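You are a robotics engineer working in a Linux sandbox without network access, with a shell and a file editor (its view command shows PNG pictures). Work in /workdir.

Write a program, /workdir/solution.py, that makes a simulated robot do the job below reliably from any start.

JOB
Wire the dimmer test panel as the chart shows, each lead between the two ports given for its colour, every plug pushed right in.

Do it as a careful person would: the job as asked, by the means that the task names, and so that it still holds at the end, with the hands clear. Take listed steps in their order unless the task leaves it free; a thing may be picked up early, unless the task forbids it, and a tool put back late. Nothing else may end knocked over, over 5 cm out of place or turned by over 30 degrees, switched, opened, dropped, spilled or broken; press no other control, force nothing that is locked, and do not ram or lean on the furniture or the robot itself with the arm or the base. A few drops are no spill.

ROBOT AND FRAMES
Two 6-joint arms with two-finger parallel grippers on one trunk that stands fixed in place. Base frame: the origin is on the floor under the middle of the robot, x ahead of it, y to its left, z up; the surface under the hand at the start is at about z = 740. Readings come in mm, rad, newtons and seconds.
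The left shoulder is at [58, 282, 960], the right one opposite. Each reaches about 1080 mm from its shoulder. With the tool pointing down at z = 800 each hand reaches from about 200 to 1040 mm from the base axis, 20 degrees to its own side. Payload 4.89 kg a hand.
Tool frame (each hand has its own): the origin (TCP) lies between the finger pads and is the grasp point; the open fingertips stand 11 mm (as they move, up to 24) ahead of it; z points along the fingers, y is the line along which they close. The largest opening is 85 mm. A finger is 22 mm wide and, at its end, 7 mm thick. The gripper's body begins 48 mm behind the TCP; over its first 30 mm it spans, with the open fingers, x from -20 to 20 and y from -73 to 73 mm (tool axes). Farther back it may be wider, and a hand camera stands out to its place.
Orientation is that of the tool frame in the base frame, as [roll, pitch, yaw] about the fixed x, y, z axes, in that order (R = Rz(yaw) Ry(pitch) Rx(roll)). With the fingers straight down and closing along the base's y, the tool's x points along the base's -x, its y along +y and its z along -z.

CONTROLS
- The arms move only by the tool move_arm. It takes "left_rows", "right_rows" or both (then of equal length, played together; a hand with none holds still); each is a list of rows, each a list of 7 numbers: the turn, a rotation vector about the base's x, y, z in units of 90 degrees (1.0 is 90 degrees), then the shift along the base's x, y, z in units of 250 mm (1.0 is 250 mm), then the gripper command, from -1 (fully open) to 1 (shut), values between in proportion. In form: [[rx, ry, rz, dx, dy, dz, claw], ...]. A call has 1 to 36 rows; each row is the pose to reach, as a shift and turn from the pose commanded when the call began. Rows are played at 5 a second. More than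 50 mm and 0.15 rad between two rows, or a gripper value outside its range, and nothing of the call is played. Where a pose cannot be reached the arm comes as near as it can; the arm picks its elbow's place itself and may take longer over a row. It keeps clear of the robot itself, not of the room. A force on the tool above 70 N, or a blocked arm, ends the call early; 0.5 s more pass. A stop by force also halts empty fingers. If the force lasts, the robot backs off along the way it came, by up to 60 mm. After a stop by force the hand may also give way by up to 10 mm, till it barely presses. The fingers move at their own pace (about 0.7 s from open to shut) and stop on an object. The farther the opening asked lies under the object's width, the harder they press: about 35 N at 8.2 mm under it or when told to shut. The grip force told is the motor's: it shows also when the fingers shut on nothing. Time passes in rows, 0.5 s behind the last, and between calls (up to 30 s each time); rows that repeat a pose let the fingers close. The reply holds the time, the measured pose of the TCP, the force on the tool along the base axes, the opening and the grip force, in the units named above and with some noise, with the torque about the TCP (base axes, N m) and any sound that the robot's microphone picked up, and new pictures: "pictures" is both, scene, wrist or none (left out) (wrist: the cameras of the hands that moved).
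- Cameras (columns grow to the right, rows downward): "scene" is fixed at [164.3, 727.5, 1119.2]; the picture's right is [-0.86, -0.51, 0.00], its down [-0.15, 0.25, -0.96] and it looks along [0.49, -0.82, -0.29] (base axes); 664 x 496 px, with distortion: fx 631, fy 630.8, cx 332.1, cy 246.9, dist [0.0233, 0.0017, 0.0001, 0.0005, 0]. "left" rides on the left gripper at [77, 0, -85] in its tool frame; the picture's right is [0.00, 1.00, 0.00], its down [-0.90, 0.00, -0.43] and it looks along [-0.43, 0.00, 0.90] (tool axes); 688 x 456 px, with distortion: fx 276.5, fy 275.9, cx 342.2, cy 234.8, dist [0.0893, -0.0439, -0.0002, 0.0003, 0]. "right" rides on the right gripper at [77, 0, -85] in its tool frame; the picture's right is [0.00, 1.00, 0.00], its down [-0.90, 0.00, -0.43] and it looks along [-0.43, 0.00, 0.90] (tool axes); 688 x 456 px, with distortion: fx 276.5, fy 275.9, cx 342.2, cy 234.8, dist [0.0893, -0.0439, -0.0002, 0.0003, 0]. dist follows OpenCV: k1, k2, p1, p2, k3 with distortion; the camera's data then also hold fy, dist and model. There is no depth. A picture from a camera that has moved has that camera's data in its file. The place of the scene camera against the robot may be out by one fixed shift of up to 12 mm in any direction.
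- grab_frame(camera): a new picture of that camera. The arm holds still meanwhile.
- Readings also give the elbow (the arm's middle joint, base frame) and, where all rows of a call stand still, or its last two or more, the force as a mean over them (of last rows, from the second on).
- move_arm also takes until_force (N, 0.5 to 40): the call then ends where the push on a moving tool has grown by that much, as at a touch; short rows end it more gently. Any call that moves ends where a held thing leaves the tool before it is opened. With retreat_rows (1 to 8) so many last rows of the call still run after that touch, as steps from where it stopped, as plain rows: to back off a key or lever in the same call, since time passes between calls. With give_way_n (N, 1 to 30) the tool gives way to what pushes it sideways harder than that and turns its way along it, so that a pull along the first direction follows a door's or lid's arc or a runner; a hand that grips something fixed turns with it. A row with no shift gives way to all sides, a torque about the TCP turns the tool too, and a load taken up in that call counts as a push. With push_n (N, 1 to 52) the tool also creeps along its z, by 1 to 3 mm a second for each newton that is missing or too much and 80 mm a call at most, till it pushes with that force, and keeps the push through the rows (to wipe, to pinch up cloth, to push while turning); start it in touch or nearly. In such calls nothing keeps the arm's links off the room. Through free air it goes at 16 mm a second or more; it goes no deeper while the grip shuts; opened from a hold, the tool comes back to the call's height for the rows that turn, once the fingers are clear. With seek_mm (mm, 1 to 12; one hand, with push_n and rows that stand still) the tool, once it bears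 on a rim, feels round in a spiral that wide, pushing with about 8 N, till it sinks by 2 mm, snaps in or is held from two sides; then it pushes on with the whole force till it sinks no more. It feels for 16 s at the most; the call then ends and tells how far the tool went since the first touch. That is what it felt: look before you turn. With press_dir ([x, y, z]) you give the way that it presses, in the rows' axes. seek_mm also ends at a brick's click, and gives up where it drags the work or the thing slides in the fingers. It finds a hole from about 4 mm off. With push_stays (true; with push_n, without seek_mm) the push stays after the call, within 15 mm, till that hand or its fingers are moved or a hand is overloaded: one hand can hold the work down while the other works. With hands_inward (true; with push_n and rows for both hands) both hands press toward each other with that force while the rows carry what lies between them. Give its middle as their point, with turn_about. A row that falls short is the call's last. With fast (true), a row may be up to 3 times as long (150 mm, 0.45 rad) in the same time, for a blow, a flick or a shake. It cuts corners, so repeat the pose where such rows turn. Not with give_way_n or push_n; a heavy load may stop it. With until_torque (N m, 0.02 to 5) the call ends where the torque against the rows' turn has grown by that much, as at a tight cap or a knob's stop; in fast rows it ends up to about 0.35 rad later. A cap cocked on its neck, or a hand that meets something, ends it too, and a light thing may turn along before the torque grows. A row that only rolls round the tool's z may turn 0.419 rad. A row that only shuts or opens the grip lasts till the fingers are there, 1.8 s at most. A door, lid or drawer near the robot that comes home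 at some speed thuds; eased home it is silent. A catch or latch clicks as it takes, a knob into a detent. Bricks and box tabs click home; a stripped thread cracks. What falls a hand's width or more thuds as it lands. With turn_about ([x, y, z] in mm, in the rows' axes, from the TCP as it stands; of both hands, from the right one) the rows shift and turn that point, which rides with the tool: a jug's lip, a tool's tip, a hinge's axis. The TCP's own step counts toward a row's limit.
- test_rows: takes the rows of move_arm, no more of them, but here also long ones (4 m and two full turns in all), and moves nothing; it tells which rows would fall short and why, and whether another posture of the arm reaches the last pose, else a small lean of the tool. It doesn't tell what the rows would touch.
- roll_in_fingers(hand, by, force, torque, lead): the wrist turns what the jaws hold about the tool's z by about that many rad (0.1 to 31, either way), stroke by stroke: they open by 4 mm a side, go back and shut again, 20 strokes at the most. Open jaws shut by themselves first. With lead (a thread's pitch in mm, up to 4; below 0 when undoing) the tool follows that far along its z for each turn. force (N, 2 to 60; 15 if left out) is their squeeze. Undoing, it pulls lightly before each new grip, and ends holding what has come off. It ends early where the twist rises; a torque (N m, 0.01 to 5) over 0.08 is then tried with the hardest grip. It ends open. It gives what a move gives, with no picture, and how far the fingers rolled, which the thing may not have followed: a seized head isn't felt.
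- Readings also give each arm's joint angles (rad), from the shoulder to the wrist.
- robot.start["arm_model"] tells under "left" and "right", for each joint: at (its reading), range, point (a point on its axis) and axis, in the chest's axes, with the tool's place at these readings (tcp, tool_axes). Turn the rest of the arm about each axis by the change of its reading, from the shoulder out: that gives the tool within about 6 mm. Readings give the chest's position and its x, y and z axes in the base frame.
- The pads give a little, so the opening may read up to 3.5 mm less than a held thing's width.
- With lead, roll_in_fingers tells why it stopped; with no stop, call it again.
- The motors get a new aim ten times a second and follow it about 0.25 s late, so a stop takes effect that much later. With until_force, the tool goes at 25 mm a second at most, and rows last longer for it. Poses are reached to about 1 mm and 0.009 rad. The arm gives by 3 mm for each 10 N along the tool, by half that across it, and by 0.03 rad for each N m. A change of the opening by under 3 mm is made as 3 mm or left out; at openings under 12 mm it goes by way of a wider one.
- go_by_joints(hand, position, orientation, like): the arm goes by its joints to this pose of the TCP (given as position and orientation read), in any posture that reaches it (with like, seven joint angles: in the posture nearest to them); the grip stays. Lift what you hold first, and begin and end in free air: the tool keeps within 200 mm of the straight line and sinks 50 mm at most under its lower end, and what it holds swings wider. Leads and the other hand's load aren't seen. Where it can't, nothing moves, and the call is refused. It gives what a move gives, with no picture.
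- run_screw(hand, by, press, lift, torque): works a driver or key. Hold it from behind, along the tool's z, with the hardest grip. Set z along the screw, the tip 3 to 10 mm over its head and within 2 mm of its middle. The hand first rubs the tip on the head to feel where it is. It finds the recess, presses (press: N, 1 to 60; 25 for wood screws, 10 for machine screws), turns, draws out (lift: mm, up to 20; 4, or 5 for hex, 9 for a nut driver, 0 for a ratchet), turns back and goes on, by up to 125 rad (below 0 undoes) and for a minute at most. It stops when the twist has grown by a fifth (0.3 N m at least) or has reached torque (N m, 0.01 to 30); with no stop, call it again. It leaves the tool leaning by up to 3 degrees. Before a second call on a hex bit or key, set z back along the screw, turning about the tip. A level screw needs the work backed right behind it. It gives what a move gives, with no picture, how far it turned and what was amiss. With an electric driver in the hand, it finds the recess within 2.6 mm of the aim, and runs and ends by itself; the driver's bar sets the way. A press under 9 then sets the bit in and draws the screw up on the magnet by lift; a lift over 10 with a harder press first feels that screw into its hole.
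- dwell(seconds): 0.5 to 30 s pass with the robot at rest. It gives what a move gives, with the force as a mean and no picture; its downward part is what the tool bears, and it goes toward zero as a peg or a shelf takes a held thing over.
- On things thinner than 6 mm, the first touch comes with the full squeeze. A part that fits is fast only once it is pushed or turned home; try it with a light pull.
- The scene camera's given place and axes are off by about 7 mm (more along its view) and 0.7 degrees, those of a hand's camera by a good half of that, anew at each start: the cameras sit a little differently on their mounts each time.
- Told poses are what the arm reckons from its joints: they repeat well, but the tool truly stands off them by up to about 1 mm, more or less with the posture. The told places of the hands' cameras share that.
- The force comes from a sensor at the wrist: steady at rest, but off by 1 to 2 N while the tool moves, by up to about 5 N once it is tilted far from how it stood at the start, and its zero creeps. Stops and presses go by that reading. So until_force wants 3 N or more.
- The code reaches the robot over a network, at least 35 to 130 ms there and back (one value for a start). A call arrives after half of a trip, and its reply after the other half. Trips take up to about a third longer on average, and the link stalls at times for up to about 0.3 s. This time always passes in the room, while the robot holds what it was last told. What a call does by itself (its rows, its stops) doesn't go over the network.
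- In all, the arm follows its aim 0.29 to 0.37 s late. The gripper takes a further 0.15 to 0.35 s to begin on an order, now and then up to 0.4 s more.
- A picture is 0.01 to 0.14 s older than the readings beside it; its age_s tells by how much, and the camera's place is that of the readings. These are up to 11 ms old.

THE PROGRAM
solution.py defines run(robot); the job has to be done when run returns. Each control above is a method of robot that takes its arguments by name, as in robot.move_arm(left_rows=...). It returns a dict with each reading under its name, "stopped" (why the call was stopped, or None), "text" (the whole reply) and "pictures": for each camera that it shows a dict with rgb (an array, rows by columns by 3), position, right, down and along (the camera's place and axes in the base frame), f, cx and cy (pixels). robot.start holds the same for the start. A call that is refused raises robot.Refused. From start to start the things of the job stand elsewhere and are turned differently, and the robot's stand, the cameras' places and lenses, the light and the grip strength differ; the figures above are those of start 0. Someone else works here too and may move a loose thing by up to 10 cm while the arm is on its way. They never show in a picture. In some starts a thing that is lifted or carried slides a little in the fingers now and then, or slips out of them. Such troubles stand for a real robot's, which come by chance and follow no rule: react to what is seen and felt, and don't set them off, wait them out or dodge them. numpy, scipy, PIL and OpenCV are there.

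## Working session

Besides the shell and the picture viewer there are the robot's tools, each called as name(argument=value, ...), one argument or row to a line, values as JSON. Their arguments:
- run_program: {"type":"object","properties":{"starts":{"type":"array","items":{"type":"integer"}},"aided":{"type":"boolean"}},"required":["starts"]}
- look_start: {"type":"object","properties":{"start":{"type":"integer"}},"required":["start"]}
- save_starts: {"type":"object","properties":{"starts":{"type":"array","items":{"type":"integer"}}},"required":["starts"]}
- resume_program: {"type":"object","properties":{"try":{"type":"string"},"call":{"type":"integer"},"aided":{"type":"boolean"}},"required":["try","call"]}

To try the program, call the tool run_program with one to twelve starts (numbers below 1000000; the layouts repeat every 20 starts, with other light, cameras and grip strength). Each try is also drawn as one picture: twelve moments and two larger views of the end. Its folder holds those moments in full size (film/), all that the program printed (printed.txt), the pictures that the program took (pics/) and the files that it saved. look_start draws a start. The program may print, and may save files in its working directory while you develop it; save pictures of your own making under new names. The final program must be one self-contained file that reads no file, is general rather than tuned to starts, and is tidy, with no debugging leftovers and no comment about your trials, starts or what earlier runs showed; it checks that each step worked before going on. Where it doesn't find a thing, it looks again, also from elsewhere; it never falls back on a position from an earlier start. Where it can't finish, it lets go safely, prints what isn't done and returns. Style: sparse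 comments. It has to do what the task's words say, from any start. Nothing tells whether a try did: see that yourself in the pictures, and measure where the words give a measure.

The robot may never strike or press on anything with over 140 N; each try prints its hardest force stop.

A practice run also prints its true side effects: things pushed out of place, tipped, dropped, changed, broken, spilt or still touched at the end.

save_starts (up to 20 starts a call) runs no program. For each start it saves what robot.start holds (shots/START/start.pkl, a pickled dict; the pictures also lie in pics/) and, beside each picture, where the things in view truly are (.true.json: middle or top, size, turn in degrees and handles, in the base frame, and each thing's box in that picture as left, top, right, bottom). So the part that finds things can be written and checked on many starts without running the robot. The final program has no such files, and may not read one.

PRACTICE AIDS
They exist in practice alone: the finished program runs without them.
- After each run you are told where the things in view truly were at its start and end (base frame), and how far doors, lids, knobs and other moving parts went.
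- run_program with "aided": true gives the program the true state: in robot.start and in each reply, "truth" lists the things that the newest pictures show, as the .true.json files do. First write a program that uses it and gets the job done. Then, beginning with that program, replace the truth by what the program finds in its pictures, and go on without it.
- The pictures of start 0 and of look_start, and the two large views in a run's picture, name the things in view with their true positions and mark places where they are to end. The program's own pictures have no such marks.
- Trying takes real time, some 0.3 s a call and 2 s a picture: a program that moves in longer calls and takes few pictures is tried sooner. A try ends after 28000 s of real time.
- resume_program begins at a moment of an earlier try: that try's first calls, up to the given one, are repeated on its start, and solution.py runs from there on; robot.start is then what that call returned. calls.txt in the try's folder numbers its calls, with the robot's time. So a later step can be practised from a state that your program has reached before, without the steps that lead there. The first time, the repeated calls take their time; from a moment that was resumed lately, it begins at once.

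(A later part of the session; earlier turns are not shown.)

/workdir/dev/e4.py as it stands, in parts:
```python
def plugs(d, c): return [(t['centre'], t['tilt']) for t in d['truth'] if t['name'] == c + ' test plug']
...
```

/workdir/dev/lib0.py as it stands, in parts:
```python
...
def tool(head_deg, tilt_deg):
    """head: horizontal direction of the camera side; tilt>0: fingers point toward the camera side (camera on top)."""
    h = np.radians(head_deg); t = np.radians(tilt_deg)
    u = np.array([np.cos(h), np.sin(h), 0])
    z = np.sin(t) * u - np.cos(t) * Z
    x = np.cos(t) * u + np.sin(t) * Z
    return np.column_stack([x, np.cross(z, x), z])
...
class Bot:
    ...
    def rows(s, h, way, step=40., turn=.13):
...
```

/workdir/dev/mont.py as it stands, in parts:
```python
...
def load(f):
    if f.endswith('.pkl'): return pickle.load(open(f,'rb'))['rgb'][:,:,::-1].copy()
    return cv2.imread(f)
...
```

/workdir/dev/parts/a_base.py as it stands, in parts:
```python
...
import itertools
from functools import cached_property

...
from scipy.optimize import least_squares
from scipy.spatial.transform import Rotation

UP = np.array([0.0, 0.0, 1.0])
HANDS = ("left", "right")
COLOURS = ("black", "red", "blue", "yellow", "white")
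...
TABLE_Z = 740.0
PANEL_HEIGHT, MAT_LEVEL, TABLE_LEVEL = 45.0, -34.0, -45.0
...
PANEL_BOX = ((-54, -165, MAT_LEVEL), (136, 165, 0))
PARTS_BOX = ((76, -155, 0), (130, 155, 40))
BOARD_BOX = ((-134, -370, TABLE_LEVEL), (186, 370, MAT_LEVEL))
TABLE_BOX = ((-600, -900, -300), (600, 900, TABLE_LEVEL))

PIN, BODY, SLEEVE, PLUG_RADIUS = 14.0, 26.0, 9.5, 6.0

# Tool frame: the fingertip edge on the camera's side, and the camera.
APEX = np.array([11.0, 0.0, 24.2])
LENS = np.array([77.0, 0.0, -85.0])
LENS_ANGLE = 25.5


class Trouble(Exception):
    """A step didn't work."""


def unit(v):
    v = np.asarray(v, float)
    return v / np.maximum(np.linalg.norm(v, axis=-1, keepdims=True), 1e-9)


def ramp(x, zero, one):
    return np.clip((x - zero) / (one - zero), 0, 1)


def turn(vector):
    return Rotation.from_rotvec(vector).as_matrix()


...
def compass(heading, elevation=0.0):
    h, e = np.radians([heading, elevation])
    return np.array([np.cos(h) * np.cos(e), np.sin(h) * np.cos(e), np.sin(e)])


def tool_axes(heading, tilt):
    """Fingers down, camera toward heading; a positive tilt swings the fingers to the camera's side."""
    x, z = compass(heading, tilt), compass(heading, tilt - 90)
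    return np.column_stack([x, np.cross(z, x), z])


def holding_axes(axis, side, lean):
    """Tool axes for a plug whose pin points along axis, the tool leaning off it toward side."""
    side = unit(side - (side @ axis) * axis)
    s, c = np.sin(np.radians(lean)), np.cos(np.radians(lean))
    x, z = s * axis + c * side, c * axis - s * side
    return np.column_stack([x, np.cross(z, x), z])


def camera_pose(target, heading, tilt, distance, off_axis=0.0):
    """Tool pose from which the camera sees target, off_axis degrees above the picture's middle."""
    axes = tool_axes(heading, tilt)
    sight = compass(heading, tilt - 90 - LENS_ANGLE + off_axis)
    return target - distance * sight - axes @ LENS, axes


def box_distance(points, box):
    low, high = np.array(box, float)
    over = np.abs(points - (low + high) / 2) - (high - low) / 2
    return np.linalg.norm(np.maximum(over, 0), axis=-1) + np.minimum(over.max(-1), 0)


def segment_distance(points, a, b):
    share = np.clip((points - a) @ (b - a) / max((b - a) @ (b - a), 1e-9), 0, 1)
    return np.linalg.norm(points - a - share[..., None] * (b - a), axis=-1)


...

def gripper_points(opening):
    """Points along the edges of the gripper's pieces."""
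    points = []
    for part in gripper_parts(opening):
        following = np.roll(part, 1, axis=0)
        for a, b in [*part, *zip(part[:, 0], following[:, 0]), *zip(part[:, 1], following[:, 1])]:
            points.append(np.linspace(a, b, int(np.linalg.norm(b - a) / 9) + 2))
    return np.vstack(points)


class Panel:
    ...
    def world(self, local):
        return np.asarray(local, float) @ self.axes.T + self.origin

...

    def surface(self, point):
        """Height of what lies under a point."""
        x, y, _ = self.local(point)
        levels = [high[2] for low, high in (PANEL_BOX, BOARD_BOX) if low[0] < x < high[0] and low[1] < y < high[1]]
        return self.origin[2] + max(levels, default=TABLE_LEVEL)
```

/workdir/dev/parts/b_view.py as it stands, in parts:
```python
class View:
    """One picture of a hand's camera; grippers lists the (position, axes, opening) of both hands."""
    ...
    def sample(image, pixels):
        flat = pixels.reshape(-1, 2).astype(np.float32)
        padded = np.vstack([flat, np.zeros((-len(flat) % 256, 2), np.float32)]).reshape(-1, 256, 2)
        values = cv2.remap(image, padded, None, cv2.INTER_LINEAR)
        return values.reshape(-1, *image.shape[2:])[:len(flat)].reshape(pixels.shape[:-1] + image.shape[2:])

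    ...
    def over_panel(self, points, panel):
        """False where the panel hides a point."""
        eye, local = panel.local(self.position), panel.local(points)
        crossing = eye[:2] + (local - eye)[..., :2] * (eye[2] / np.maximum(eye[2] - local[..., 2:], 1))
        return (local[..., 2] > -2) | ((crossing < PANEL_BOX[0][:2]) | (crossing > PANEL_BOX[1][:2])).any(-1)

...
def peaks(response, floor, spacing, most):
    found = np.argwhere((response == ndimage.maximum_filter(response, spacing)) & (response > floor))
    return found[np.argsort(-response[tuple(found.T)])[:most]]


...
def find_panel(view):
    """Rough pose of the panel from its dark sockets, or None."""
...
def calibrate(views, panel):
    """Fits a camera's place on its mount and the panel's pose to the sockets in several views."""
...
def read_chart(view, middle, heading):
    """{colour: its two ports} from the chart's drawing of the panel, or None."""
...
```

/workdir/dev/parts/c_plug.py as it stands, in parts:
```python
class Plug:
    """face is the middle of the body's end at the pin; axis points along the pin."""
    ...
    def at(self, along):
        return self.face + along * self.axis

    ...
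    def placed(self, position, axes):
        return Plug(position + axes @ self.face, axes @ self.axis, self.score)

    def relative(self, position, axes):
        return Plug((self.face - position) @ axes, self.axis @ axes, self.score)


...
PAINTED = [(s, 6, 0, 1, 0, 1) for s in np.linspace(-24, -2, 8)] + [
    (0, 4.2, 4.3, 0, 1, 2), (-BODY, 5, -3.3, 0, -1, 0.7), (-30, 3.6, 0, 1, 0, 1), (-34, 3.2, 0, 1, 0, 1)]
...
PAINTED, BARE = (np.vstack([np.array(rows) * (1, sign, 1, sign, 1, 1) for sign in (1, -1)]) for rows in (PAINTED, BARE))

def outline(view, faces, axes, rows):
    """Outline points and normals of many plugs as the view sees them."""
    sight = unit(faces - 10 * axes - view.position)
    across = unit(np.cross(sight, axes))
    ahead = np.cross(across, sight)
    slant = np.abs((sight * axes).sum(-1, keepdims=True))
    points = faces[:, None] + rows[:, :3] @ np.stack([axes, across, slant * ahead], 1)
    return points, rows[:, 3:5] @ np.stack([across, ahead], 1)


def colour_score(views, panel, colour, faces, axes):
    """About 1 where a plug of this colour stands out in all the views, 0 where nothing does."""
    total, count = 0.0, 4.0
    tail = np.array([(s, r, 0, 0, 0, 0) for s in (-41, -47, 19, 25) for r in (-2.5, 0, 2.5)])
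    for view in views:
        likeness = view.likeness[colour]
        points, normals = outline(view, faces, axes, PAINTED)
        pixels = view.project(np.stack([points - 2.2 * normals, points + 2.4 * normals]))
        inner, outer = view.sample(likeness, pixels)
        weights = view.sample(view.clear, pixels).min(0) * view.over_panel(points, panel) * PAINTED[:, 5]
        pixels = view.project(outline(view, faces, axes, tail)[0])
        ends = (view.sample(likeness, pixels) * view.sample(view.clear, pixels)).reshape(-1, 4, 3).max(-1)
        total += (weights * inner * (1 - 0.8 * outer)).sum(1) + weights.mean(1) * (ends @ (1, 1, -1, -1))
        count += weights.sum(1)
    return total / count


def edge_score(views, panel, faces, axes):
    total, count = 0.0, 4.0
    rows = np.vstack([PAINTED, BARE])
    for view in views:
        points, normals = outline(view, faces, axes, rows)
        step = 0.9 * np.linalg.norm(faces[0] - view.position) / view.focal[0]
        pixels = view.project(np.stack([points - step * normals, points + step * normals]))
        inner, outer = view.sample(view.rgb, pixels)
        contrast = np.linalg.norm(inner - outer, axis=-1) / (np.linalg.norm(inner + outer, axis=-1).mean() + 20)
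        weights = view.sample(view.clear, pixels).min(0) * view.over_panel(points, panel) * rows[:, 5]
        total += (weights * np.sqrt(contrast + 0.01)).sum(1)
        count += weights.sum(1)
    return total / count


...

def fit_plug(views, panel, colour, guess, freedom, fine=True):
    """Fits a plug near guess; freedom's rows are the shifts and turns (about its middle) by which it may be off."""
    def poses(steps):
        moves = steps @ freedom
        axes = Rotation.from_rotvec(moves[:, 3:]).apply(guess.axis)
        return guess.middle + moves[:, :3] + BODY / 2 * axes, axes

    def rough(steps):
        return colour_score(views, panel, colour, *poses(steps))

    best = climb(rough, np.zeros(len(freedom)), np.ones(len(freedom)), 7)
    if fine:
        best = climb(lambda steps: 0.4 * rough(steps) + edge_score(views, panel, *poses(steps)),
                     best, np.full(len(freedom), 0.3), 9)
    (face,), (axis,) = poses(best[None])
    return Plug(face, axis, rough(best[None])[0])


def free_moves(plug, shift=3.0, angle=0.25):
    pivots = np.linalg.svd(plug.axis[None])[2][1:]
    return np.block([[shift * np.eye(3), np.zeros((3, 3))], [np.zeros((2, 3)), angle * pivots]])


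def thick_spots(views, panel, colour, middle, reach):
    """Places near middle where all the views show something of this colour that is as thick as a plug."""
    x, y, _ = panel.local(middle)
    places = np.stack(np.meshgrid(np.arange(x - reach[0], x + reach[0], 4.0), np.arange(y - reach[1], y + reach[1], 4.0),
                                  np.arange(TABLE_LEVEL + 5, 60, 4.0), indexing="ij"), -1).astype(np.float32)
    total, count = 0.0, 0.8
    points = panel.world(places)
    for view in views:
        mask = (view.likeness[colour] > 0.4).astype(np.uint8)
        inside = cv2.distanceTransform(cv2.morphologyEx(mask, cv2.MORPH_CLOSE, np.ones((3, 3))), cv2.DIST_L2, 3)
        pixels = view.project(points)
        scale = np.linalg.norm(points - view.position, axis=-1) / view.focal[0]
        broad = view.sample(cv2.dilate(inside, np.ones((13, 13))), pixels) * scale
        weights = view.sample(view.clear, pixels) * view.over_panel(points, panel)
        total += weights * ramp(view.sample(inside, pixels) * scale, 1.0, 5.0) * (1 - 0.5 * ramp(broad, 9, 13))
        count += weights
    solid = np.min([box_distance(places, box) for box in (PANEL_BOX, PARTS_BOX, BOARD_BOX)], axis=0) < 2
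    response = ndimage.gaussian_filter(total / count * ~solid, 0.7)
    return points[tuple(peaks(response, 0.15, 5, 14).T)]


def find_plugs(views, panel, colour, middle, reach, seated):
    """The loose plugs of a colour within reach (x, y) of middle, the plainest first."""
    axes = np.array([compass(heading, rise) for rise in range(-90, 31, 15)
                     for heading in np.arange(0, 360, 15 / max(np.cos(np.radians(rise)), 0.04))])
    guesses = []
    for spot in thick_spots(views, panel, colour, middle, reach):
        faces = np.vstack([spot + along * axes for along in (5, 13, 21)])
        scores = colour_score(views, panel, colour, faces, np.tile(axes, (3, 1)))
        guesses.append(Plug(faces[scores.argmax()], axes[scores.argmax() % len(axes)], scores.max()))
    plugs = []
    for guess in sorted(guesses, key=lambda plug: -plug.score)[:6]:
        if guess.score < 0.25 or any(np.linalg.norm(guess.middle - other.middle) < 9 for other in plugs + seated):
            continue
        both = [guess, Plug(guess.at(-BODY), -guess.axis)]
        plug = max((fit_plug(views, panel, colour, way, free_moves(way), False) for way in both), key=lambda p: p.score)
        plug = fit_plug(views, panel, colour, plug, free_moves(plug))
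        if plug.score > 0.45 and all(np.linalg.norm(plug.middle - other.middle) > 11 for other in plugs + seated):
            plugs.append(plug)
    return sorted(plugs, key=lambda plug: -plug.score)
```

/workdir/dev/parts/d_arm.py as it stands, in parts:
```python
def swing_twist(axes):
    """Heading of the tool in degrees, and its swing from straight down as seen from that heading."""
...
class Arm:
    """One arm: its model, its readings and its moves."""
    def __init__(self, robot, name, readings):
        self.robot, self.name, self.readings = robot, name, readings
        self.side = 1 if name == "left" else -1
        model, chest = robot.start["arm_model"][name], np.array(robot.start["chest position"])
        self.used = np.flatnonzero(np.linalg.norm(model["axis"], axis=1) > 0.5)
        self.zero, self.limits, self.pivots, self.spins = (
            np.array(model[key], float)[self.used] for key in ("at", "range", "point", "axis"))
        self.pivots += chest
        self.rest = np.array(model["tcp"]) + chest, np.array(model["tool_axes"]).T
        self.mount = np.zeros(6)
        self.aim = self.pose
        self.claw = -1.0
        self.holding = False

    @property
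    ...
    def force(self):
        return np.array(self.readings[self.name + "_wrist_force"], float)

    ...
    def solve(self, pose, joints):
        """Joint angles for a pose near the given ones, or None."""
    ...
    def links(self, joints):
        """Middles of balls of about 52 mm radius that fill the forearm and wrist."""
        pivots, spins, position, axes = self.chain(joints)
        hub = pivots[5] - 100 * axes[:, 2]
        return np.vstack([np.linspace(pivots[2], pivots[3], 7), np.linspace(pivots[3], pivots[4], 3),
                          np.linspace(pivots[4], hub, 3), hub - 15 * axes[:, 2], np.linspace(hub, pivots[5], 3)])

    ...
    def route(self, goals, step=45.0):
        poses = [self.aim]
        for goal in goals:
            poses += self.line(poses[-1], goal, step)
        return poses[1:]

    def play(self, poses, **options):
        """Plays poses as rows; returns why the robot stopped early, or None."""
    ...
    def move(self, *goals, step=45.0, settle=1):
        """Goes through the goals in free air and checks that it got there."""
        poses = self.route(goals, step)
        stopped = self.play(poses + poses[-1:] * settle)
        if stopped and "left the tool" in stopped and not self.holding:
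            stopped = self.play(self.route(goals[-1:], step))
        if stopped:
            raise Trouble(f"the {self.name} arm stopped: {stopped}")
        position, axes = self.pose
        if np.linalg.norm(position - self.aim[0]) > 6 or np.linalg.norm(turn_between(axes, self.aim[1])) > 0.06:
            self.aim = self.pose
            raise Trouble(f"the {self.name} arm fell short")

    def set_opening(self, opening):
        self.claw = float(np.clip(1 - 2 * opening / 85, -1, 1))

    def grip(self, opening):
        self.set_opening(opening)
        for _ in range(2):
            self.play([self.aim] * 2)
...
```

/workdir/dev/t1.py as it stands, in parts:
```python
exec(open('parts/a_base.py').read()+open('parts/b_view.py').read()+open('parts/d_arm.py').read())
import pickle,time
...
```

View /workdir/pics/z.png

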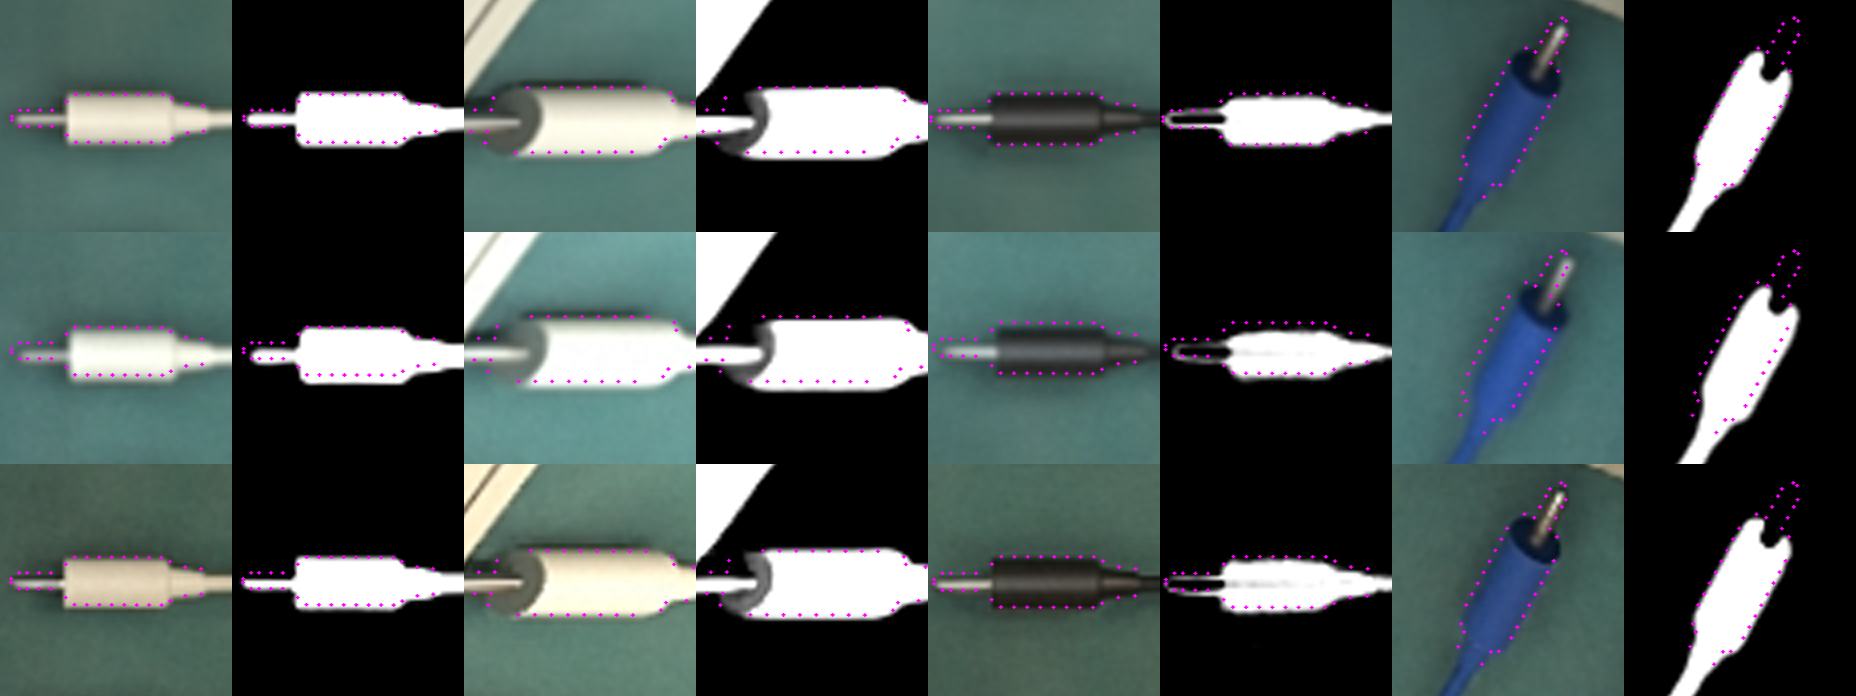

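```bash
cd /workdir/dev; python3 - <<'E'
s=open('parts/c_plug.py').read()
s=s.replace('''def outline(view, faces, axes, rows):
    """Outline points and normals of many plugs as the view sees them."""''','''def outline(view, faces, axes, rows):
    """Outline points, normals and weights of many plugs as the view sees them; a shaded end face counts little."""''')
s=s.replace('''    slant = np.abs((sight * axes).sum(-1, keepdims=True))
    points = faces[:, None] + rows[:, :3] @ np.stack([axes, across, slant * ahead], 1)
    return points, rows[:, 3:5] @ np.stack([across, ahead], 1)
''','''    slant = (sight * axes).sum(-1, keepdims=True)
    points = faces[:, None] + rows[:, :3] @ np.stack([axes, across, np.abs(slant) * ahead], 1)
    weights = rows[:, 5] * np.where(rows[:, 0] == 0, ramp(slant, -0.4, -0.1), 1)
    return points, rows[:, 3:5] @ np.stack([across, ahead], 1), weights
''')
s=s.replace('points, normals = outline(view, faces, axes, PAINTED)','points, normals, weights = outline(view, faces, axes, PAINTED)')
s=s.replace('weights = view.sample(view.clear, pixels).min(0) * view.over_panel(points, panel) * PAINTED[:, 5]','weights = weights * view.sample(view.clear, pixels).min(0) * view.over_panel(points, panel)')
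s=s.replace('points, normals = outline(view, faces, axes, rows)','points, normals, weights = outline(view, faces, axes, rows)')
s=s.replace('weights = view.sample(view.clear, pixels).min(0) * view.over_panel(points, panel) * rows[:, 5]','weights = weights * view.sample(view.clear, pixels).min(0) * view.over_panel(points, panel)')
s=s.replace('''    solid = np.min([box_distance(places, box) for box in (PANEL_BOX, PARTS_BOX, BOARD_BOX)], axis=0) < 2
    response = ndimage.gaussian_filter(total / count * ~solid, 0.7)
    return points[tuple(peaks(response, 0.15, 5, 14).T)]
''','''    response = ndimage.gaussian_filter(total / count * (panel.room(points) > 2), 0.7)
    return points[tuple(peaks(response, 0.15, 5, 20).T)]


def plausibility(panel, faces, axes):
    """1 for a plug that rests on something, less for one in the air and 0 for one sunk into something."""
    gaps = np.min([panel.room(faces + along * axes) - radius for along, radius in ((12, 2), (-4, 5), (-22, 5))], axis=0)
    return ramp(gaps, -7, -3) * (1 - 0.25 * ramp(gaps, 5, 20))
''')
s=s.replace('''        scores = colour_score(views, panel, colour, faces, np.tile(axes, (3, 1)))
        guesses.append(Plug(faces[scores.argmax()], axes[scores.argmax() % len(axes)], scores.max()))''','''        scores = colour_score(views, panel, colour, faces, axes) * plausibility(panel, faces, axes)
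        guesses.append(Plug(faces[scores.argmax()], axes[scores.argmax()], scores.max()))''')
s=s.replace('''                     for heading in np.arange(0, 360, 15 / max(np.cos(np.radians(rise)), 0.04))])
''','''                     for heading in np.arange(0, 360, 15 / max(np.cos(np.radians(rise)), 0.04))])
    shifts, axes = np.vstack([along * axes for along in (5, 13, 21)]), np.tile(axes, (3, 1))
''')
s=s.replace("faces = np.vstack([spot + along * axes for along in (5, 13, 21)])","faces = spot + shifts")
s=s.replace('''        return colour_score(views, panel, colour, *poses(steps))

''','''        return colour_score(views, panel, colour, *poses(steps)) * (1 if held else plausibility(panel, *poses(steps)))

''').replace("guess, freedom, fine=True):","guess, freedom, fine=True, held=False):")
s=s.replace("key=lambda plug: -plug.score)[:6]","key=lambda plug: -plug.score)[:7]")
open('parts/c_plug.py','w').write(s)
s=open('parts/a_base.py').read()
s=s.replace('''    def surface(self, point):''','''    def room(self, points):
        """Distance to the table, the board, the panel and the chart that leans behind it."""
        local = self.local(points)
        chart = np.maximum((local - CHART_FOOT) @ compass(180, 30), box_distance(local, CHART_BOX))
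        return np.min([chart, *(box_distance(local, box) for box in (PANEL_BOX, PARTS_BOX, BOARD_BOX, TABLE_BOX))], 0)

    def surface(self, point):''')
s=s.replace('''TABLE_LEVEL))

PIN,''','''TABLE_LEVEL))
CHART_FOOT, CHART_BOX = (185, 0, TABLE_LEVEL), ((150, -260, TABLE_LEVEL), (500, 260, 230))
# Beside the board the arms keep high, and they keep off the walls.
KEEP_OUT = (((-140, 425, -50), (400, 900, 100)), ((-140, -900, -50), (400, -425, 40)),
            ((-600, -900, -50), (600, -595, 900)), ((385, -900, -50), (900, 900, 900)))

PIN,''')
s=s.replace("PIN, BODY, SLEEVE, PLUG_RADIUS = 14.0, 26.0, 9.5, 6.0","PIN, BODY, SLEEVE, PLUG_RADIUS, CABLE = 14.0, 26.0, 9.5, 6.0, 300.0")
s=s.replace("def gripper_points(opening):","@lru_cache\ndef gripper_points(opening):").replace("import cached_property","import cached_property, lru_cache")
open('parts/a_base.py','w').write(s)
E
cat > parts/e_job.py <<'E'
def cable_points(a, b):
    """Rough course of the cable between two plugs."""
    t = np.linspace(0, 1, 30)[:, None]
    ends = a.at(-BODY - SLEEVE), b.at(-BODY - SLEEVE)
    for reach in range(20, 260, 10):
        points = ((1 - t) ** 2 * ((1 + 2 * t) * ends[0] - 3 * t * reach * a.axis)
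                  + t ** 2 * ((3 - 2 * t) * ends[1] - 3 * (1 - t) * reach * b.axis))
        if np.linalg.norm(np.diff(points, axis=0), axis=1).sum() > CABLE - 2 * SLEEVE:
            break
    return points


def raised(pose, height):
    return np.array([*pose[0][:2], max(pose[0][2], height)]), pose[1]


def backed(pose, distance):
    return pose[0] - distance * pose[1][:, 2], pose[1]


def lean_of(held):
    return np.degrees(np.arctan2(held.axis[0], held.axis[2]))


def with_tip_at(held, tip, axes):
    return tip - axes @ held.tip, axes


class Job:
    def __init__(self, robot):
        self.robot, self.readings = robot, dict(robot.start)
        self.arms = [Arm(robot, hand, self.readings) for hand in HANDS]
        self.panel = None
        self.wiring = {}
        self.seated = {}
        self.loose = {colour: [] for colour in COLOURS}

    def other(self, arm):
        return self.arms[arm is self.arms[0]]

    def nearer_arm(self, point):
        return self.arms[int(point[1] < 0)]

    # Keeping clear

    def standing(self, colour=None):
        return [Plug(self.panel.socket(port), -UP) for port, held in self.seated.items() if colour in (None, held)]

    def room(self, points):
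        """Distance to everything hard."""
        if self.panel is None:
            return points[..., 2] - TABLE_Z - 180
        local = self.panel.local(points)
        return np.min([self.panel.room(points), *(box_distance(local, box) for box in KEEP_OUT),
                       *(segment_distance(points, plug.face, plug.at(-38)) - PLUG_RADIUS for plug in self.standing())], 0)

    def cables(self, but=None):
        leads = [(self.standing(colour) + self.loose[colour])[:2] for colour in COLOURS if colour != but and self.panel]
        return cKDTree(np.vstack([np.zeros((1, 3))] + [cable_points(*ends) for ends in leads if len(ends) == 2]))

    def margins(self, pose, opening, cables):
        """The gripper's distance to hard things and to cables."""
        points = gripper_points(round(opening)) @ pose[1].T + pose[0]
        return self.room(points).min(), cables.query(points, distance_upper_bound=60)[0].min()

    def reaches(self, arm, poses):
        joints = arm.joints
        for pose in poses:
            joints = arm.solve(pose, joints)
            if joints is None or self.room(arm.links(joints)).min() < 54:
                return False
        return True

    def parking(self, arm):
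        return np.array([450.0, 400.0 * arm.side, 1050.0]), tool_axes(180, 0)

    def way_to(self, arm, goal):
        """Waypoints that take the empty hand to goal over whatever is in the way, or None."""
        cables = self.cables()
        ends = [self.margins(pose, arm.opening, cables) for pose in (arm.aim, goal)]
        wanted = np.min([*ends, (25, 35)], axis=0) - 1.5
        ways = [[goal]] + [[raised(arm.aim, z), raised(goal, z), goal] for z in range(860, 1080, 50)]
        ways.append([raised(arm.aim, 1000), self.parking(arm), raised(goal, 1000), goal])
        fallback = None
        for way in ways:
            poses = arm.route(way)
            hard, soft = np.min([self.margins(pose, arm.opening, cables) for pose in poses], axis=0) >= wanted
            if hard and self.reaches(arm, poses):
                if soft:
                    return way
                fallback = way
        return fallback

    def travel(self, arm, goal):
        way = self.way_to(arm, goal)
        if way is None:
            raise Trouble(f"the {arm.name} arm has no free way")
        arm.move(*way, settle=2)

    def park(self, arm):
        if np.linalg.norm(arm.aim[0] - self.parking(arm)[0]) > 5:
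            self.travel(arm, self.parking(arm))
        if arm.opening < 80:
            arm.grip(85)

    # Looking

    def look(self, arm):
        picture = self.robot.grab_frame(camera=arm.name)["pictures"][arm.name]
        return View(picture, [(*each.pose, each.opening) for each in self.arms], arm.mount)

    def look_around(self, arm, target, headings, distance):
        """Slanting views of target, from as near as is safe."""
        self.park(self.other(arm))
        if arm.opening < 80:
            arm.grip(85)
        cables, views = self.cables(), []
        for heading in headings:
            for farther, tilt in ((0, -12), (40, -12), (40, 0), (90, -10), (90, 5), (150, 0), (200, 10)):
                pose = camera_pose(target, self.panel.yaw + heading, tilt, distance + farther, -3)
                if min(self.margins(pose, 85, cables)) > 25 and (way := self.way_to(arm, pose)):
                    arm.move(*way, settle=2)
                    views.append(self.look(arm))
                    break
        if len(views) < 2:
            raise Trouble("no place to look from")
        return views

    def survey_panel(self, arm):
        """Finds the panel, and calibrates the arm's camera on it."""
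        self.park(self.other(arm))
        for x, y in ((580, 0), (580, 120), (580, -120), (480, 0), (680, 0), (560, 260), (560, -260)):
            self.travel(arm, (np.array([x, y, 1030.0]), tool_axes(180, 5)))
            if panel := find_panel(self.look(arm)):
                break
        else:
            raise Trouble("the panel isn't to be seen")
        self.panel, views = panel, []
        for y, heading, tilt, distance in ((0, 0, 5, 250), (60, 65, 10, 180), (0, 70, -15, 220),
                                           (0, 0, -20, 200), (0, -70, -15, 220), (-60, -65, 10, 180)):
            farther = 150 * bool(self.seated)
            self.travel(arm, camera_pose(panel.world([0, y, 0]), panel.yaw + 180 + heading, tilt, distance + farther, 8))
            views.append(self.look(arm))
        arm.mount, arm.panel = calibrate(views, panel)
        self.panel = arm.panel

    def study_chart(self, arm):
        readings = []
        for y, tilt, distance in ((0, -35, 300), (40, -30, 330), (-40, -40, 320), (110, -35, 340), (-110, -35, 340)):
            middle = self.panel.world([265, y, 60])
            self.travel(arm, camera_pose(middle, self.panel.yaw + 180, tilt, distance, 3))
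            if wiring := read_chart(self.look(arm), middle, self.panel.yaw):
                if wiring in readings:
                    return wiring
                readings.append(wiring)
        if len(readings) != 1:
            raise Trouble("the chart can't be read")
        return readings[0]

    def search(self, arm, colours, middle, reach, distance):
        """Notes the loose plugs around a place; returns the views."""
        views = self.look_around(arm, middle, (180 - 75 * arm.side, 180, 180 + 75 * arm.side), distance)
        for colour in colours:
            found = [plug for plug in find_plugs(views, self.panel, colour, middle, reach, self.standing())
                     if plug.score > 0.62]
            elsewhere = [plug for plug in self.loose[colour]
                         if (np.abs(self.panel.local(plug.middle) - self.panel.local(middle))[:2] > reach).any()]
            missing = 2 - len(self.standing(colour))
            self.loose[colour] = sorted(found + elsewhere, key=lambda plug: -plug.score)[:missing]
        return views

    def search_side(self, arm, colours):
        self.search(arm, colours, self.panel.world([25, 250 * arm.side, MAT_LEVEL]), (190, 130), 290)

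    def locate(self, colour, expected):
        """A loose plug of this colour seen from near by, with the arm and the views that saw it."""
        places = [(-140, 0), (-120, 220), (-120, -220), (60, 260), (60, -260), (20, 80), (20, -80), (-280, 0)]
        places = sorted((self.panel.world([x, y, MAT_LEVEL]) for x, y in places), key=lambda p: np.linalg.norm(p - expected))
        for place in [expected] + places:
            for _ in range(3):
                arm = self.nearer_arm(place)
                self.loose[colour] = []
                views = self.search(arm, [colour], place, (130, 130), 215)
                if not self.loose[colour]:
                    break
                plug = min(self.loose[colour], key=lambda p: self.panel.local(p.middle)[0] - 300 * p.score)
                if np.linalg.norm(plug.middle - place) < 75:
                    return arm, plug, views
                place = plug.middle
        raise Trouble(f"the {colour} plug isn't to be found")

    # Taking a plug

    def rested(self, plug):
        """The plug laid exactly on what it rests on."""
        level = self.panel.surface(plug.middle)
        if abs(plug.axis[2]) < 0.17 and plug.middle[2] < level + PLUG_RADIUS + 3:
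            return Plug([*plug.face[:2], level + PLUG_RADIUS], plug.axis * (1, 1, 0), plug.score)
        return plug

    def grasp_pose(self, plug, roll, lean, offset):
        side = turn(np.radians(roll) * plug.axis) @ unit(UP - plug.axis[2] * plug.axis + 1e-6)
        axes = holding_axes(plug.axis, side, lean)
        return plug.at(-3.2) + offset * side - axes @ APEX, axes

    def plan_grasp(self, arm, colour, plug):
        """(roll, lean, offset) of the best grasp that is clear and in reach, or None."""
        cables = self.cables(but=colour)
        neighbours = [other for plugs in self.loose.values() for other in plugs
                      if np.linalg.norm(other.middle - plug.middle) > 10]
        options = []
        for roll, lean in itertools.product(range(-180, 180, 15), (48, 40, 56)):
            for offset in (7, 8, 9, 10, 11, 12):
                pose = self.grasp_pose(plug, roll, lean, offset)
                points = np.vstack([gripper_points(opening) @ pose[1].T + pose[0] for opening in (12, OPENING)])
                gaps = self.room(points) - 6 * ramp((pose[0] - points) @ pose[1][:, 2], -15, 20)
                if gaps.min() > 0.7:
                    break
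            else:
                continue
            hard, soft = self.margins(backed(pose, APPROACH), OPENING, cables)
            beside = min([segment_distance(points, other.tip, other.at(-35)).min() for other in neighbours], default=99)
            heading, swing = swing_twist(pose[1])
            if hard > 5:
                cost = (abs(lean - 48) / 8 + offset / 2 + 2 * np.linalg.norm(swing) + abs(heading % 360 - 180) / 90
                        + 3 * ramp(min(soft, self.margins(pose, OPENING, cables)[1]), 20, 0) + 4 * ramp(beside, 9, 4))
                options.append((cost, (roll, lean, offset)))
        for _, grasp in sorted(options)[:25]:
            pose = self.grasp_pose(plug, *grasp)
            above = backed(pose, APPROACH)
            if self.reaches(arm, arm.route([raised(above, 900), above, pose])) and self.way_to(arm, above):
                return grasp
        return None

    def pick(self, colour, expected):
        """Takes a loose plug of this colour; returns the arm and the plug as it should sit in the tool."""
        arm, plug, views = self.locate(colour, expected)
        plug = self.rested(plug)
        grasp = self.plan_grasp(arm, colour, plug)
        if grasp is None:
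            raise Trouble(f"the {colour} plug can't be taken as it lies")
        arm.grip(OPENING)
        self.travel(arm, backed(self.grasp_pose(plug, *grasp), APPROACH))
        view = self.look(arm)
        if fit_plug([view], self.panel, colour, plug, free_moves(plug, 0.7, 0.04), False).score < 0.45:
            raise Trouble(f"the {colour} plug has moved")
        plug = self.rested(fit_plug(views + [view, view], self.panel, colour, plug, free_moves(plug, 1.5, 0.1)))
        pose = self.grasp_pose(plug, *grasp)
        pose = pose[0] + UP * max(0.7 - self.margins(pose, 12, self.cables())[0], 0), pose[1]
        arm.move(backed(pose, 30), pose, step=12, settle=2)
        arm.grip(0)
        if not 9.5 < arm.opening < 14:
            raise Trouble(f"the fingers missed the {colour} plug")
        held = plug.relative(*arm.pose)
        arm.held = Plug(held.face * (1, 0, 1), held.axis * (1, 0, 1))
        self.loose[colour] = [other for other in self.loose[colour] if np.linalg.norm(other.middle - plug.middle) > 10]
        return arm

    def carry(self, arm, station):
        """Brings the held plug to the station, round the front of the panel so that its lead trails clear."""
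        held, start = arm.held, arm.aim
        x, y, z = self.panel.local(held.placed(*start).tip)
        axes = self.showing_axes(arm)
        (h0, _), (h1, _) = swing_twist(start[1]), swing_twist(axes)
        goals = [(start[0] + 25 * UP, start[1])]
        if x > -70:
            side = np.sign(y)
            wide = side * max(abs(y), 250) if abs(y) > 150 else y
            level = tool_axes(h0, 0)
            goals += [with_tip_at(held, self.panel.world([x, wide, 85]), level),
                      with_tip_at(held, self.panel.world([-190, wide, 85]), level),
                      with_tip_at(held, self.panel.world([-160, self.panel.local(station)[1], 60]), axes)]
        else:
            goals += [with_tip_at(held, self.panel.world([min(x, -110), y, 35]), tool_axes(h0, 0)),
                      with_tip_at(held, station + 30 * UP, axes)]
        arm.move(*goals, with_tip_at(held, station, axes), step=22, settle=2)

    def showing_axes(self, arm):
        """Axes that show the held plug's flank to the other hand, which looks down a little from the side."""
        heading = self.panel.yaw + 180 - 15 * arm.side
        return turn(np.radians(SHOW_ROLL) * arm.side * compass(heading)) @ tool_axes(heading, -lean_of(arm.held))

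    def measure(self, arm, colour):
        """Finds how the plug sits in the fingers with the other hand's camera."""
        watcher = self.other(arm)
        guess = arm.held.placed(*arm.pose)
        heading = self.panel.yaw + 180 + 75 * arm.side
        pose = camera_pose(guess.face, heading, 90 + LENS_ANGLE - SHOW_ROLL - 124 + 2 * SHOW_ROLL - 56, 225)
        pose = camera_pose(guess.face, heading, SHOW_ROLL + LENS_ANGLE - 90, 225)
        away = pose[0] + 90 * compass(heading, 50), pose[1]
        self.travel(watcher, away)
        watcher.move(pose, settle=2)
        view = self.look(watcher)
        watcher.move(away, self.parking(watcher))
        position, axes = arm.pose
        freedom = np.array([[*(2.5 * axes[:, 0]), 0, 0, 0], [*(2.5 * axes[:, 2]), 0, 0, 0], [0, 0, 0, *(0.15 * axes[:, 1])]])
        fits = []
        for angle in (0, -0.35, 0.35):
            axis = turn(angle * axes[:, 1]) @ guess.axis
            fits.append(fit_plug([view], self.panel, colour, Plug(guess.at(-18) + 18 * axis, axis), freedom, held=True))
        plug = max(fits, key=lambda fit: fit.score)
        if plug.score < 0.45:
            raise Trouble(f"the {colour} plug isn't to be seen in the fingers")
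        plug = plug.relative(watcher.panel.origin, watcher.panel.axes).placed(arm.panel.origin, arm.panel.axes)
        held = plug.relative(position, axes)
        arm.held = Plug(held.face * (1, 0, 1), held.axis * (1, 0, 1), plug.score)
        if not 28 < lean_of(arm.held) < 64 or (arm.held.tip - APEX) @ arm.held.axis < 10:
            raise Trouble(f"the {colour} plug has slid in the fingers")

    # Plugging in

    def lane(self, port, lean=48):
        """Heading from which the hand comes to a port, and how crowded it is there."""
        socket, cables, options = self.panel.socket(port), self.cables(but=self.seated.get(port)), []
        for swerve in range(-60, 61, 15):
            heading = self.panel.yaw + 180 + swerve
            axes = tool_axes(heading, -lean)
            poses = [(socket + ahead * compass(heading) + height * UP - axes @ APEX, axes)
                     for ahead, height in ((9, 8), (0, 26), (30, 28), (60, 28))]
            hard, soft = np.min([self.margins(pose, 22, cables) for pose in poses], axis=0)
            options.append((abs(swerve) / 45 + 20 * ramp(hard, 7, 0) + ramp(soft, 15, 0), heading))
        return min(options)[::-1]

    def press(self, arm, point, enough, step):
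        """Goes down in steps till enough(height of the tool's point over the panel, push) says so."""
        rest = arm.force[2]
        for _ in range(40):
            height = (arm.pose[0] + arm.pose[1] @ point - arm.panel.origin)[2]
            push = arm.force[2] - rest
            if enough(height, push):
                return height, push
            if stopped := arm.play([(arm.aim[0] - step * UP, arm.aim[1])] * 3):
                if arm.held or "left the tool" not in stopped:
                    raise Trouble(f"the {arm.name} arm stopped: {stopped}")
        raise Trouble("the push met nothing")

    def insert(self, arm, port, heading):
        """Sets the held plug's pin into the socket, feeling for the hole where it meets the rim."""
        held, socket, ahead = arm.held, arm.panel.socket(port), compass(heading)
        axes, across = tool_axes(heading, -lean_of(held)), compass(heading + 90)
        clear = socket + 14 * UP
        arm.move(with_tip_at(held, clear + 85 * ahead + 10 * UP, axes), step=20)
        arm.move(with_tip_at(held, clear, axes), step=12)
        for x, y in ((0, 0), (2, 0), (-2, 0), (0, 2), (0, -2), (4, 0), (-4, 0)):
            over = with_tip_at(held, socket + x * ahead + y * across + 2.5 * UP, axes)
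            arm.move(over, step=4, settle=3)
            arm.aim_at(over)
            rest = arm.force[2]
            height, push = self.press(arm, held.tip, lambda height, push: height < -3.2 or push > 10, 1.5)
            if height < -2.2:
                self.press(arm, held.tip, lambda height, more: push + more > 21 or arm.pose[0][2] + (arm.pose[1] @ APEX)[2] < socket[2] + 2.2, 2.0)
                return
            arm.move(over, step=3)
        raise Trouble("the pin doesn't find the socket")

    def push_home(self, arm, port, heading):
        """Lets go of the plug and presses on its shoulder; the height of the fingertips tells that it is home."""
        socket, axes = arm.panel.socket(port), tool_axes(heading, -45)
        arm.release(22)
        arm.move((socket + 42 * UP - axes @ APEX, axes), step=8)
        arm.grip(7)
        arm.move((socket + 36 * UP - axes @ APEX, axes), step=3, settle=3)
        height, push = self.press(arm, APEX, lambda height, push: (
            height < 22 or push > 48 or push > 24 and height < SHOULDER + 0.6), 2.5)
        arm.move((socket + 38 * UP - axes @ APEX, axes), step=5)
        arm.grip(24)
        arm.move((socket + 42 * UP + 75 * compass(heading) - axes @ APEX, axes), step=15)
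        return height

    def plug_in(self, colour, port, expected):
        arm = self.pick(colour, expected)
        heading, _ = self.lane(port)
        y = self.panel.local(self.panel.socket(port) + 85 * compass(heading))[1]
        self.carry(arm, self.panel.world([-100, y, 0]))
        self.measure(arm, colour)
        self.insert(arm, port, heading)
        height = self.push_home(arm, port, heading)
        if abs(height - SHOULDER) > 1.5:
            raise Trouble(f"the {colour} plug isn't home")
        self.seated[port] = colour
        return arm

    def order(self):
        """The leads in the order that leaves the hand the most room."""
        def crowding(colours):
            filled, cost = set(), 0.0
            for k, colour in enumerate(colours):
                for row, column in self.wiring[colour]:
                    cost += (row == 1 and (0, column) in filled) * (10 if column in (0, 4) else 30)
                    filled.add((row, column))
                for later in colours[k + 1:]:
                    for a, b in itertools.product(self.loose[colour][:1], self.loose[later][:1]):
                        (x0, y0, _), (x1, y1, _) = self.panel.local(a.middle), self.panel.local(b.middle)
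                        cost += y0 * y1 > 0 and x1 < x0
            return cost
        return min(itertools.permutations(self.wiring), key=crowding)

    def work(self):
        left, right = self.arms
        self.survey_panel(right)
        self.search_side(right, COLOURS)
        self.survey_panel(left)
        self.wiring = self.study_chart(left)
        self.search_side(left, COLOURS)
        for colour in self.order():
            first, second = self.wiring[colour]
            expected = np.mean([plug.middle for plug in self.loose[colour]], axis=0)
            side = np.sign(self.panel.local(expected)[1])
            self.plug_in(colour, first, expected)
            expected = self.panel.socket(first) + self.panel.axes @ (-100, 90 * side, MAT_LEVEL)
            self.loose[colour] = [Plug(expected + 10 * UP, unit(expected - self.panel.socket(first)) - UP)]
            self.plug_in(colour, second, expected)
        for arm in self.arms:
            self.park(arm)


def run(robot):
    Job(robot).work()
E
python3 - <<'E'
s=open('/workdir/dev/parts/e_job.py').read()
s=s.replace("        pose = camera_pose(guess.face, heading, 90 + LENS_ANGLE - SHOW_ROLL - 124 + 2 * SHOW_ROLL - 56, 225)\n","")
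open('/workdir/dev/parts/e_job.py','w').write(s)
s=open('/workdir/dev/parts/a_base.py').read()
s=s.replace("LENS_ANGLE = 25.5\n","""LENS_ANGLE = 25.5

OPENING, APPROACH, SHOW_ROLL = 26, 45.0, 28.0
# Height over the panel of fingertips that press on a plug that is home.
SHOULDER = 25.3
""").replace("from scipy.spatial.transform","from scipy.spatial import cKDTree\nfrom scipy.spatial.transform")
open('/workdir/dev/parts/a_base.py','w').write(s)
s=open('/workdir/dev/parts/d_arm.py').read()
s=s.replace("        self.holding = False\n","        self.held = self.panel = None\n").replace("not self.holding","not self.held")
s=s.replace('''    def set_opening(self, opening):
        self.claw = float(np.clip(1 - 2 * opening / 85, -1, 1))

    def grip(self, opening):
        self.set_opening(opening)
''','''    def aim_at(self, pose):
        """Takes out what the arm's reading is off a pose that it has been sent to."""
        miss = pose[0] - self.pose[0]
        if np.linalg.norm(miss) > 0.25:
            self.play([(self.aim[0] + miss, self.aim[1])] * 3)

    def release(self, opening):
        self.held = None
        self.grip(opening)

    def grip(self, opening):
        self.claw = float(np.clip(1 - 2 * opening / 85, -1, 1))
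''')
open('/workdir/dev/parts/d_arm.py','w').write(s)
E
cat > parts/rec.py <<'E'


import pickle as _pk, time as _tm, sys as _sys, traceback as _tb
np.set_printoptions(precision=1, suppress=True, linewidth=220)
_F = open('log.txt', 'w')
def _log(*a): print(*a, file=_F, flush=True)
class _Rec:
    def __init__(s, robot):
        s._r = robot; s.start = robot.start; s.Refused = robot.Refused; s.state = dict(robot.start); s.log = []; s.t0 = _tm.time(); s.notes = []; s.calls = 0; s.truth = None; s.trace = []
    def move_arm(s, **kw):
        r = s._r.move_arm(**kw); s.state.update(r); s.calls += 1
        s.trace.append({k: v for k, v in r.items() if k.startswith(('left', 'right', 'clock'))})
        if r['stopped']: _log('   [stop]', r['clock'], r['stopped'][:130])
        for l in r['text'].split('\n'):
            if 'heard' in l: _log('   [%s]' % l[:80], r['clock'])
        if _sys._getframe(2).f_code.co_name == 'press':
            h = 'left' if 'left_rows' in kw else 'right'
            _log('      p', r[h + '_position'], r[h + '_wrist_force'], r[h + '_grip_width'])
        return r
    def grab_frame(s, camera):
        r = s._r.grab_frame(camera=camera); p = r['pictures'][camera]; s.calls += 1
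        f = _sys._getframe(1); names = []
        while f and len(names) < 12:
            if f.f_code.co_name != 'w': names.append(f.f_code.co_name)
            f = f.f_back
        s.log.append(dict(cam=camera, pic={k: v for k, v in p.items() if k != 'rgb'}, state={k: v for k, v in s.state.items() if k.startswith(('left', 'right', 'clock'))}, truth=r.get('truth'), by=names[1:4]))
        s.truth = r.get('truth')
        return r
    def __getattr__(s, k): return getattr(s._r, k)
    def note(s, kind, **kw): s.notes.append(dict(kind=kind, n=len(s.log), clock=s.state['clock'], **kw))
    def save(s):
        _pk.dump(dict(log=s.log, notes=s.notes, trace=s.trace), open('rec.pkl', 'wb')); _log('real time', round(_tm.time() - s.t0), 'cpu', round(_tm.process_time()))
def _pl(p, truth=None, colour=None):
    c = p.at(-6); o = f"{c} h{np.degrees(np.arctan2(p.axis[1], p.axis[0])):.0f} t{np.degrees(np.arccos(-p.axis[2])):.0f} s{p.score:.2f}"
    T = [t for t in truth or [] if t['name'] == f'{colour} test plug']
    if T:
        t = min(T, key=lambda t: np.linalg.norm(c - t['centre'])); o += f" err{c - t['centre']} T{t.get('tilt')}"
    return o
def _short(x):
    if isinstance(x, Arm): return x.name
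    if isinstance(x, Plug): return _pl(x)
    if isinstance(x, (list, tuple)): return '(' + ','.join(_short(v) for v in x) + ')' if not any(isinstance(v, View) for v in x) else 'views'
    if isinstance(x, float): return f'{x:.1f}'
    return 'fn' if callable(x) else str(x)
def _wrap(name):
    f = getattr(Job, name)
    def w(self, *a, **k):
        R = self.robot; n = len(R.log); c0 = R.calls
        try: out = f(self, *a, **k)
        except Trouble as e:
            _log(f"{R.state['clock']:.0f}s c{c0}-{R.calls} p{n}-{len(R.log)} {name}{_short(a)} TROUBLE {e}")
            if name == 'measure' and a[0].held: _log('   held', a[0].held.tip, round(lean_of(a[0].held), 1))
            raise
        _log(f"{R.state['clock']:.0f}s c{c0}-{R.calls} p{n}-{len(R.log)} {name}{_short(a)} -> {_short(out)}")
        if name == 'survey_panel':
            R.note('cal', hand=a[0].name, mount=a[0].mount, origin=self.panel.origin, yaw=self.panel.yaw); _log('   ', self.panel.origin.round(2).tolist(), round(self.panel.yaw, 2))
        if name == 'search':
            R.note('search', first=n, colours=a[1], middle=a[2], reach=a[3], seated=dict(self.seated))
            for c in a[1]:
                for p in self.loose[c]: _log('    ', c, _pl(p, R.truth, c))
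        if name == 'pick' and out: _log('   held', out.held.tip, round(lean_of(out.held), 1), 'w', out.opening); R.note('pick', colour=a[0], face=out.held.face, axis=out.held.axis)
        if name == 'measure':
            h = a[0].held; _log('   held', h.tip, round(lean_of(h), 1), _pl(h.placed(*a[0].pose), R.truth, a[1])); R.note('measure', hand=a[0].name, colour=a[1], face=h.face, axis=h.axis)
        return out
    setattr(Job, name, w)
for _n in 'survey_panel study_chart search plan_grasp pick carry measure lane press insert push_home plug_in order put_down recover inspect relocate unplug check_panel'.split():
    if hasattr(Job, _n): _wrap(_n)
_run = run
def run(robot):
    rec = _Rec(robot)
    try: _run(rec)
    except Exception as e: _log(_tb.format_exc()); print('EXC', repr(e))
    finally: rec.save()
E
cat > build.sh <<'E'
cd /workdir/dev/parts; cat a_base.py b_view.py c_plug.py d_arm.py e_job.py > /workdir/dev/final.py
if [ "$1" = final ]; then cp /workdir/dev/final.py /workdir/solution.py; else cat /workdir/dev/final.py $@ rec.py > /workdir/solution.py; fi
python3 -m py_compile /workdir/solution.py; rm -rf /workdir/__pycache__
E
sh build.sh; python3 - <<'E'
import numpy as np
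exec(open('/workdir/dev/load.py').read())
for side in (1,-1):
    h=180-15*side; R=turn(np.radians(28)*side*compass(h))@tool_axes(h,-45); print(R[:,1]*-side, compass(180+75*side,28))
E
```

```text
[-0.23 -0.85  0.47] [-0.23 -0.85  0.47]
[-0.23  0.85  0.47] [-0.23  0.85  0.47]
```

run_program(
  starts=[0],
  aided=true,
)

```text
start 0: the program ran to its end; ended at 448 s after 224 calls; force stops 0; side effects: none; picture: runs/008_start0/film.png
truly, at the start (base frame, mm): black test lead middle [524.0, 307.0, 754.0]; black test plug middle [502.0, 214.0, 757.0], turned 171.0 degrees; black test plug middle [546.0, 214.0, 757.0], turned 4.0 degrees; red test lead middle [564.0, -301.0, 754.0]; red test plug middle [542.0, -208.0, 757.0], turned 15.0 degrees; red test plug middle [586.0, -208.0, 757.0], turned 168.0 degrees; yellow test lead middle [724.0, 307.0, 754.0]; yellow test plug middle [702.0, 214.0, 757.0], turned 173.0 degrees; yellow test plug middle [746.0, 214.0, 757.0], turned 6.0 degrees; blue test lead middle [684.0, -301.0, 754.0]; blue test plug middle [662.0, -208.0, 757.0], turned 14.0 degrees; blue test plug middle [706.0, -208.0, 757.0], turned 16.0 degrees; white test lead middle [624.0, 307.0, 754.0]; white test plug middle [602.0, 214.0, 757.0], turned 171.0 degrees; white test plug middle [646.0, 214.0, 757.0], turned 4.0 degrees; blue t-shirt middle [603.0, 534.0, 786.0], its own corners (two of the hem, then the upper outer ends) [[561.0, 436.0, 742.0], [579.0, 468.0, 741.0], [642.0, 437.0, 770.0], [629.0, 438.0, 744.0]], the middle of its top edge [624.0, 593.0, 819.0], 12% lying open
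truly, at the end (base frame, mm): black test lead middle [524.0, 307.0, 754.0]; black test plug middle [502.0, 214.0, 757.0], turned 173.0 degrees; black test plug middle [546.0, 214.0, 757.0], turned 175.0 degrees; red test lead middle [564.0, -301.0, 754.0]; red test plug middle [542.0, -208.0, 757.0], turned 20.0 degrees; red test plug middle [586.0, -208.0, 757.0], turned 5.0 degrees; yellow test lead middle [724.0, 307.0, 754.0]; yellow test plug middle [702.0, 214.0, 757.0], turned 173.0 degrees; yellow test plug middle [746.0, 214.0, 757.0], turned 6.0 degrees; blue test lead middle [621.0, -104.0, 867.0]; blue test plug middle [575.0, -125.0, 791.0], turned 177.0 degrees; blue test plug middle [621.0, -61.0, 791.0], turned 43.0 degrees; white test lead middle [550.0, 13.0, 791.0]; white test plug middle [575.0, -61.0, 791.0], turned 5.0 degrees; white test plug middle [525.0, 151.0, 757.0], turned 8.0 degrees; dimmer test panel middle [639.0, 3.0, 788.0], turned -90.0 degrees
EXC Trouble("the white plug can't be taken as it lies")
```

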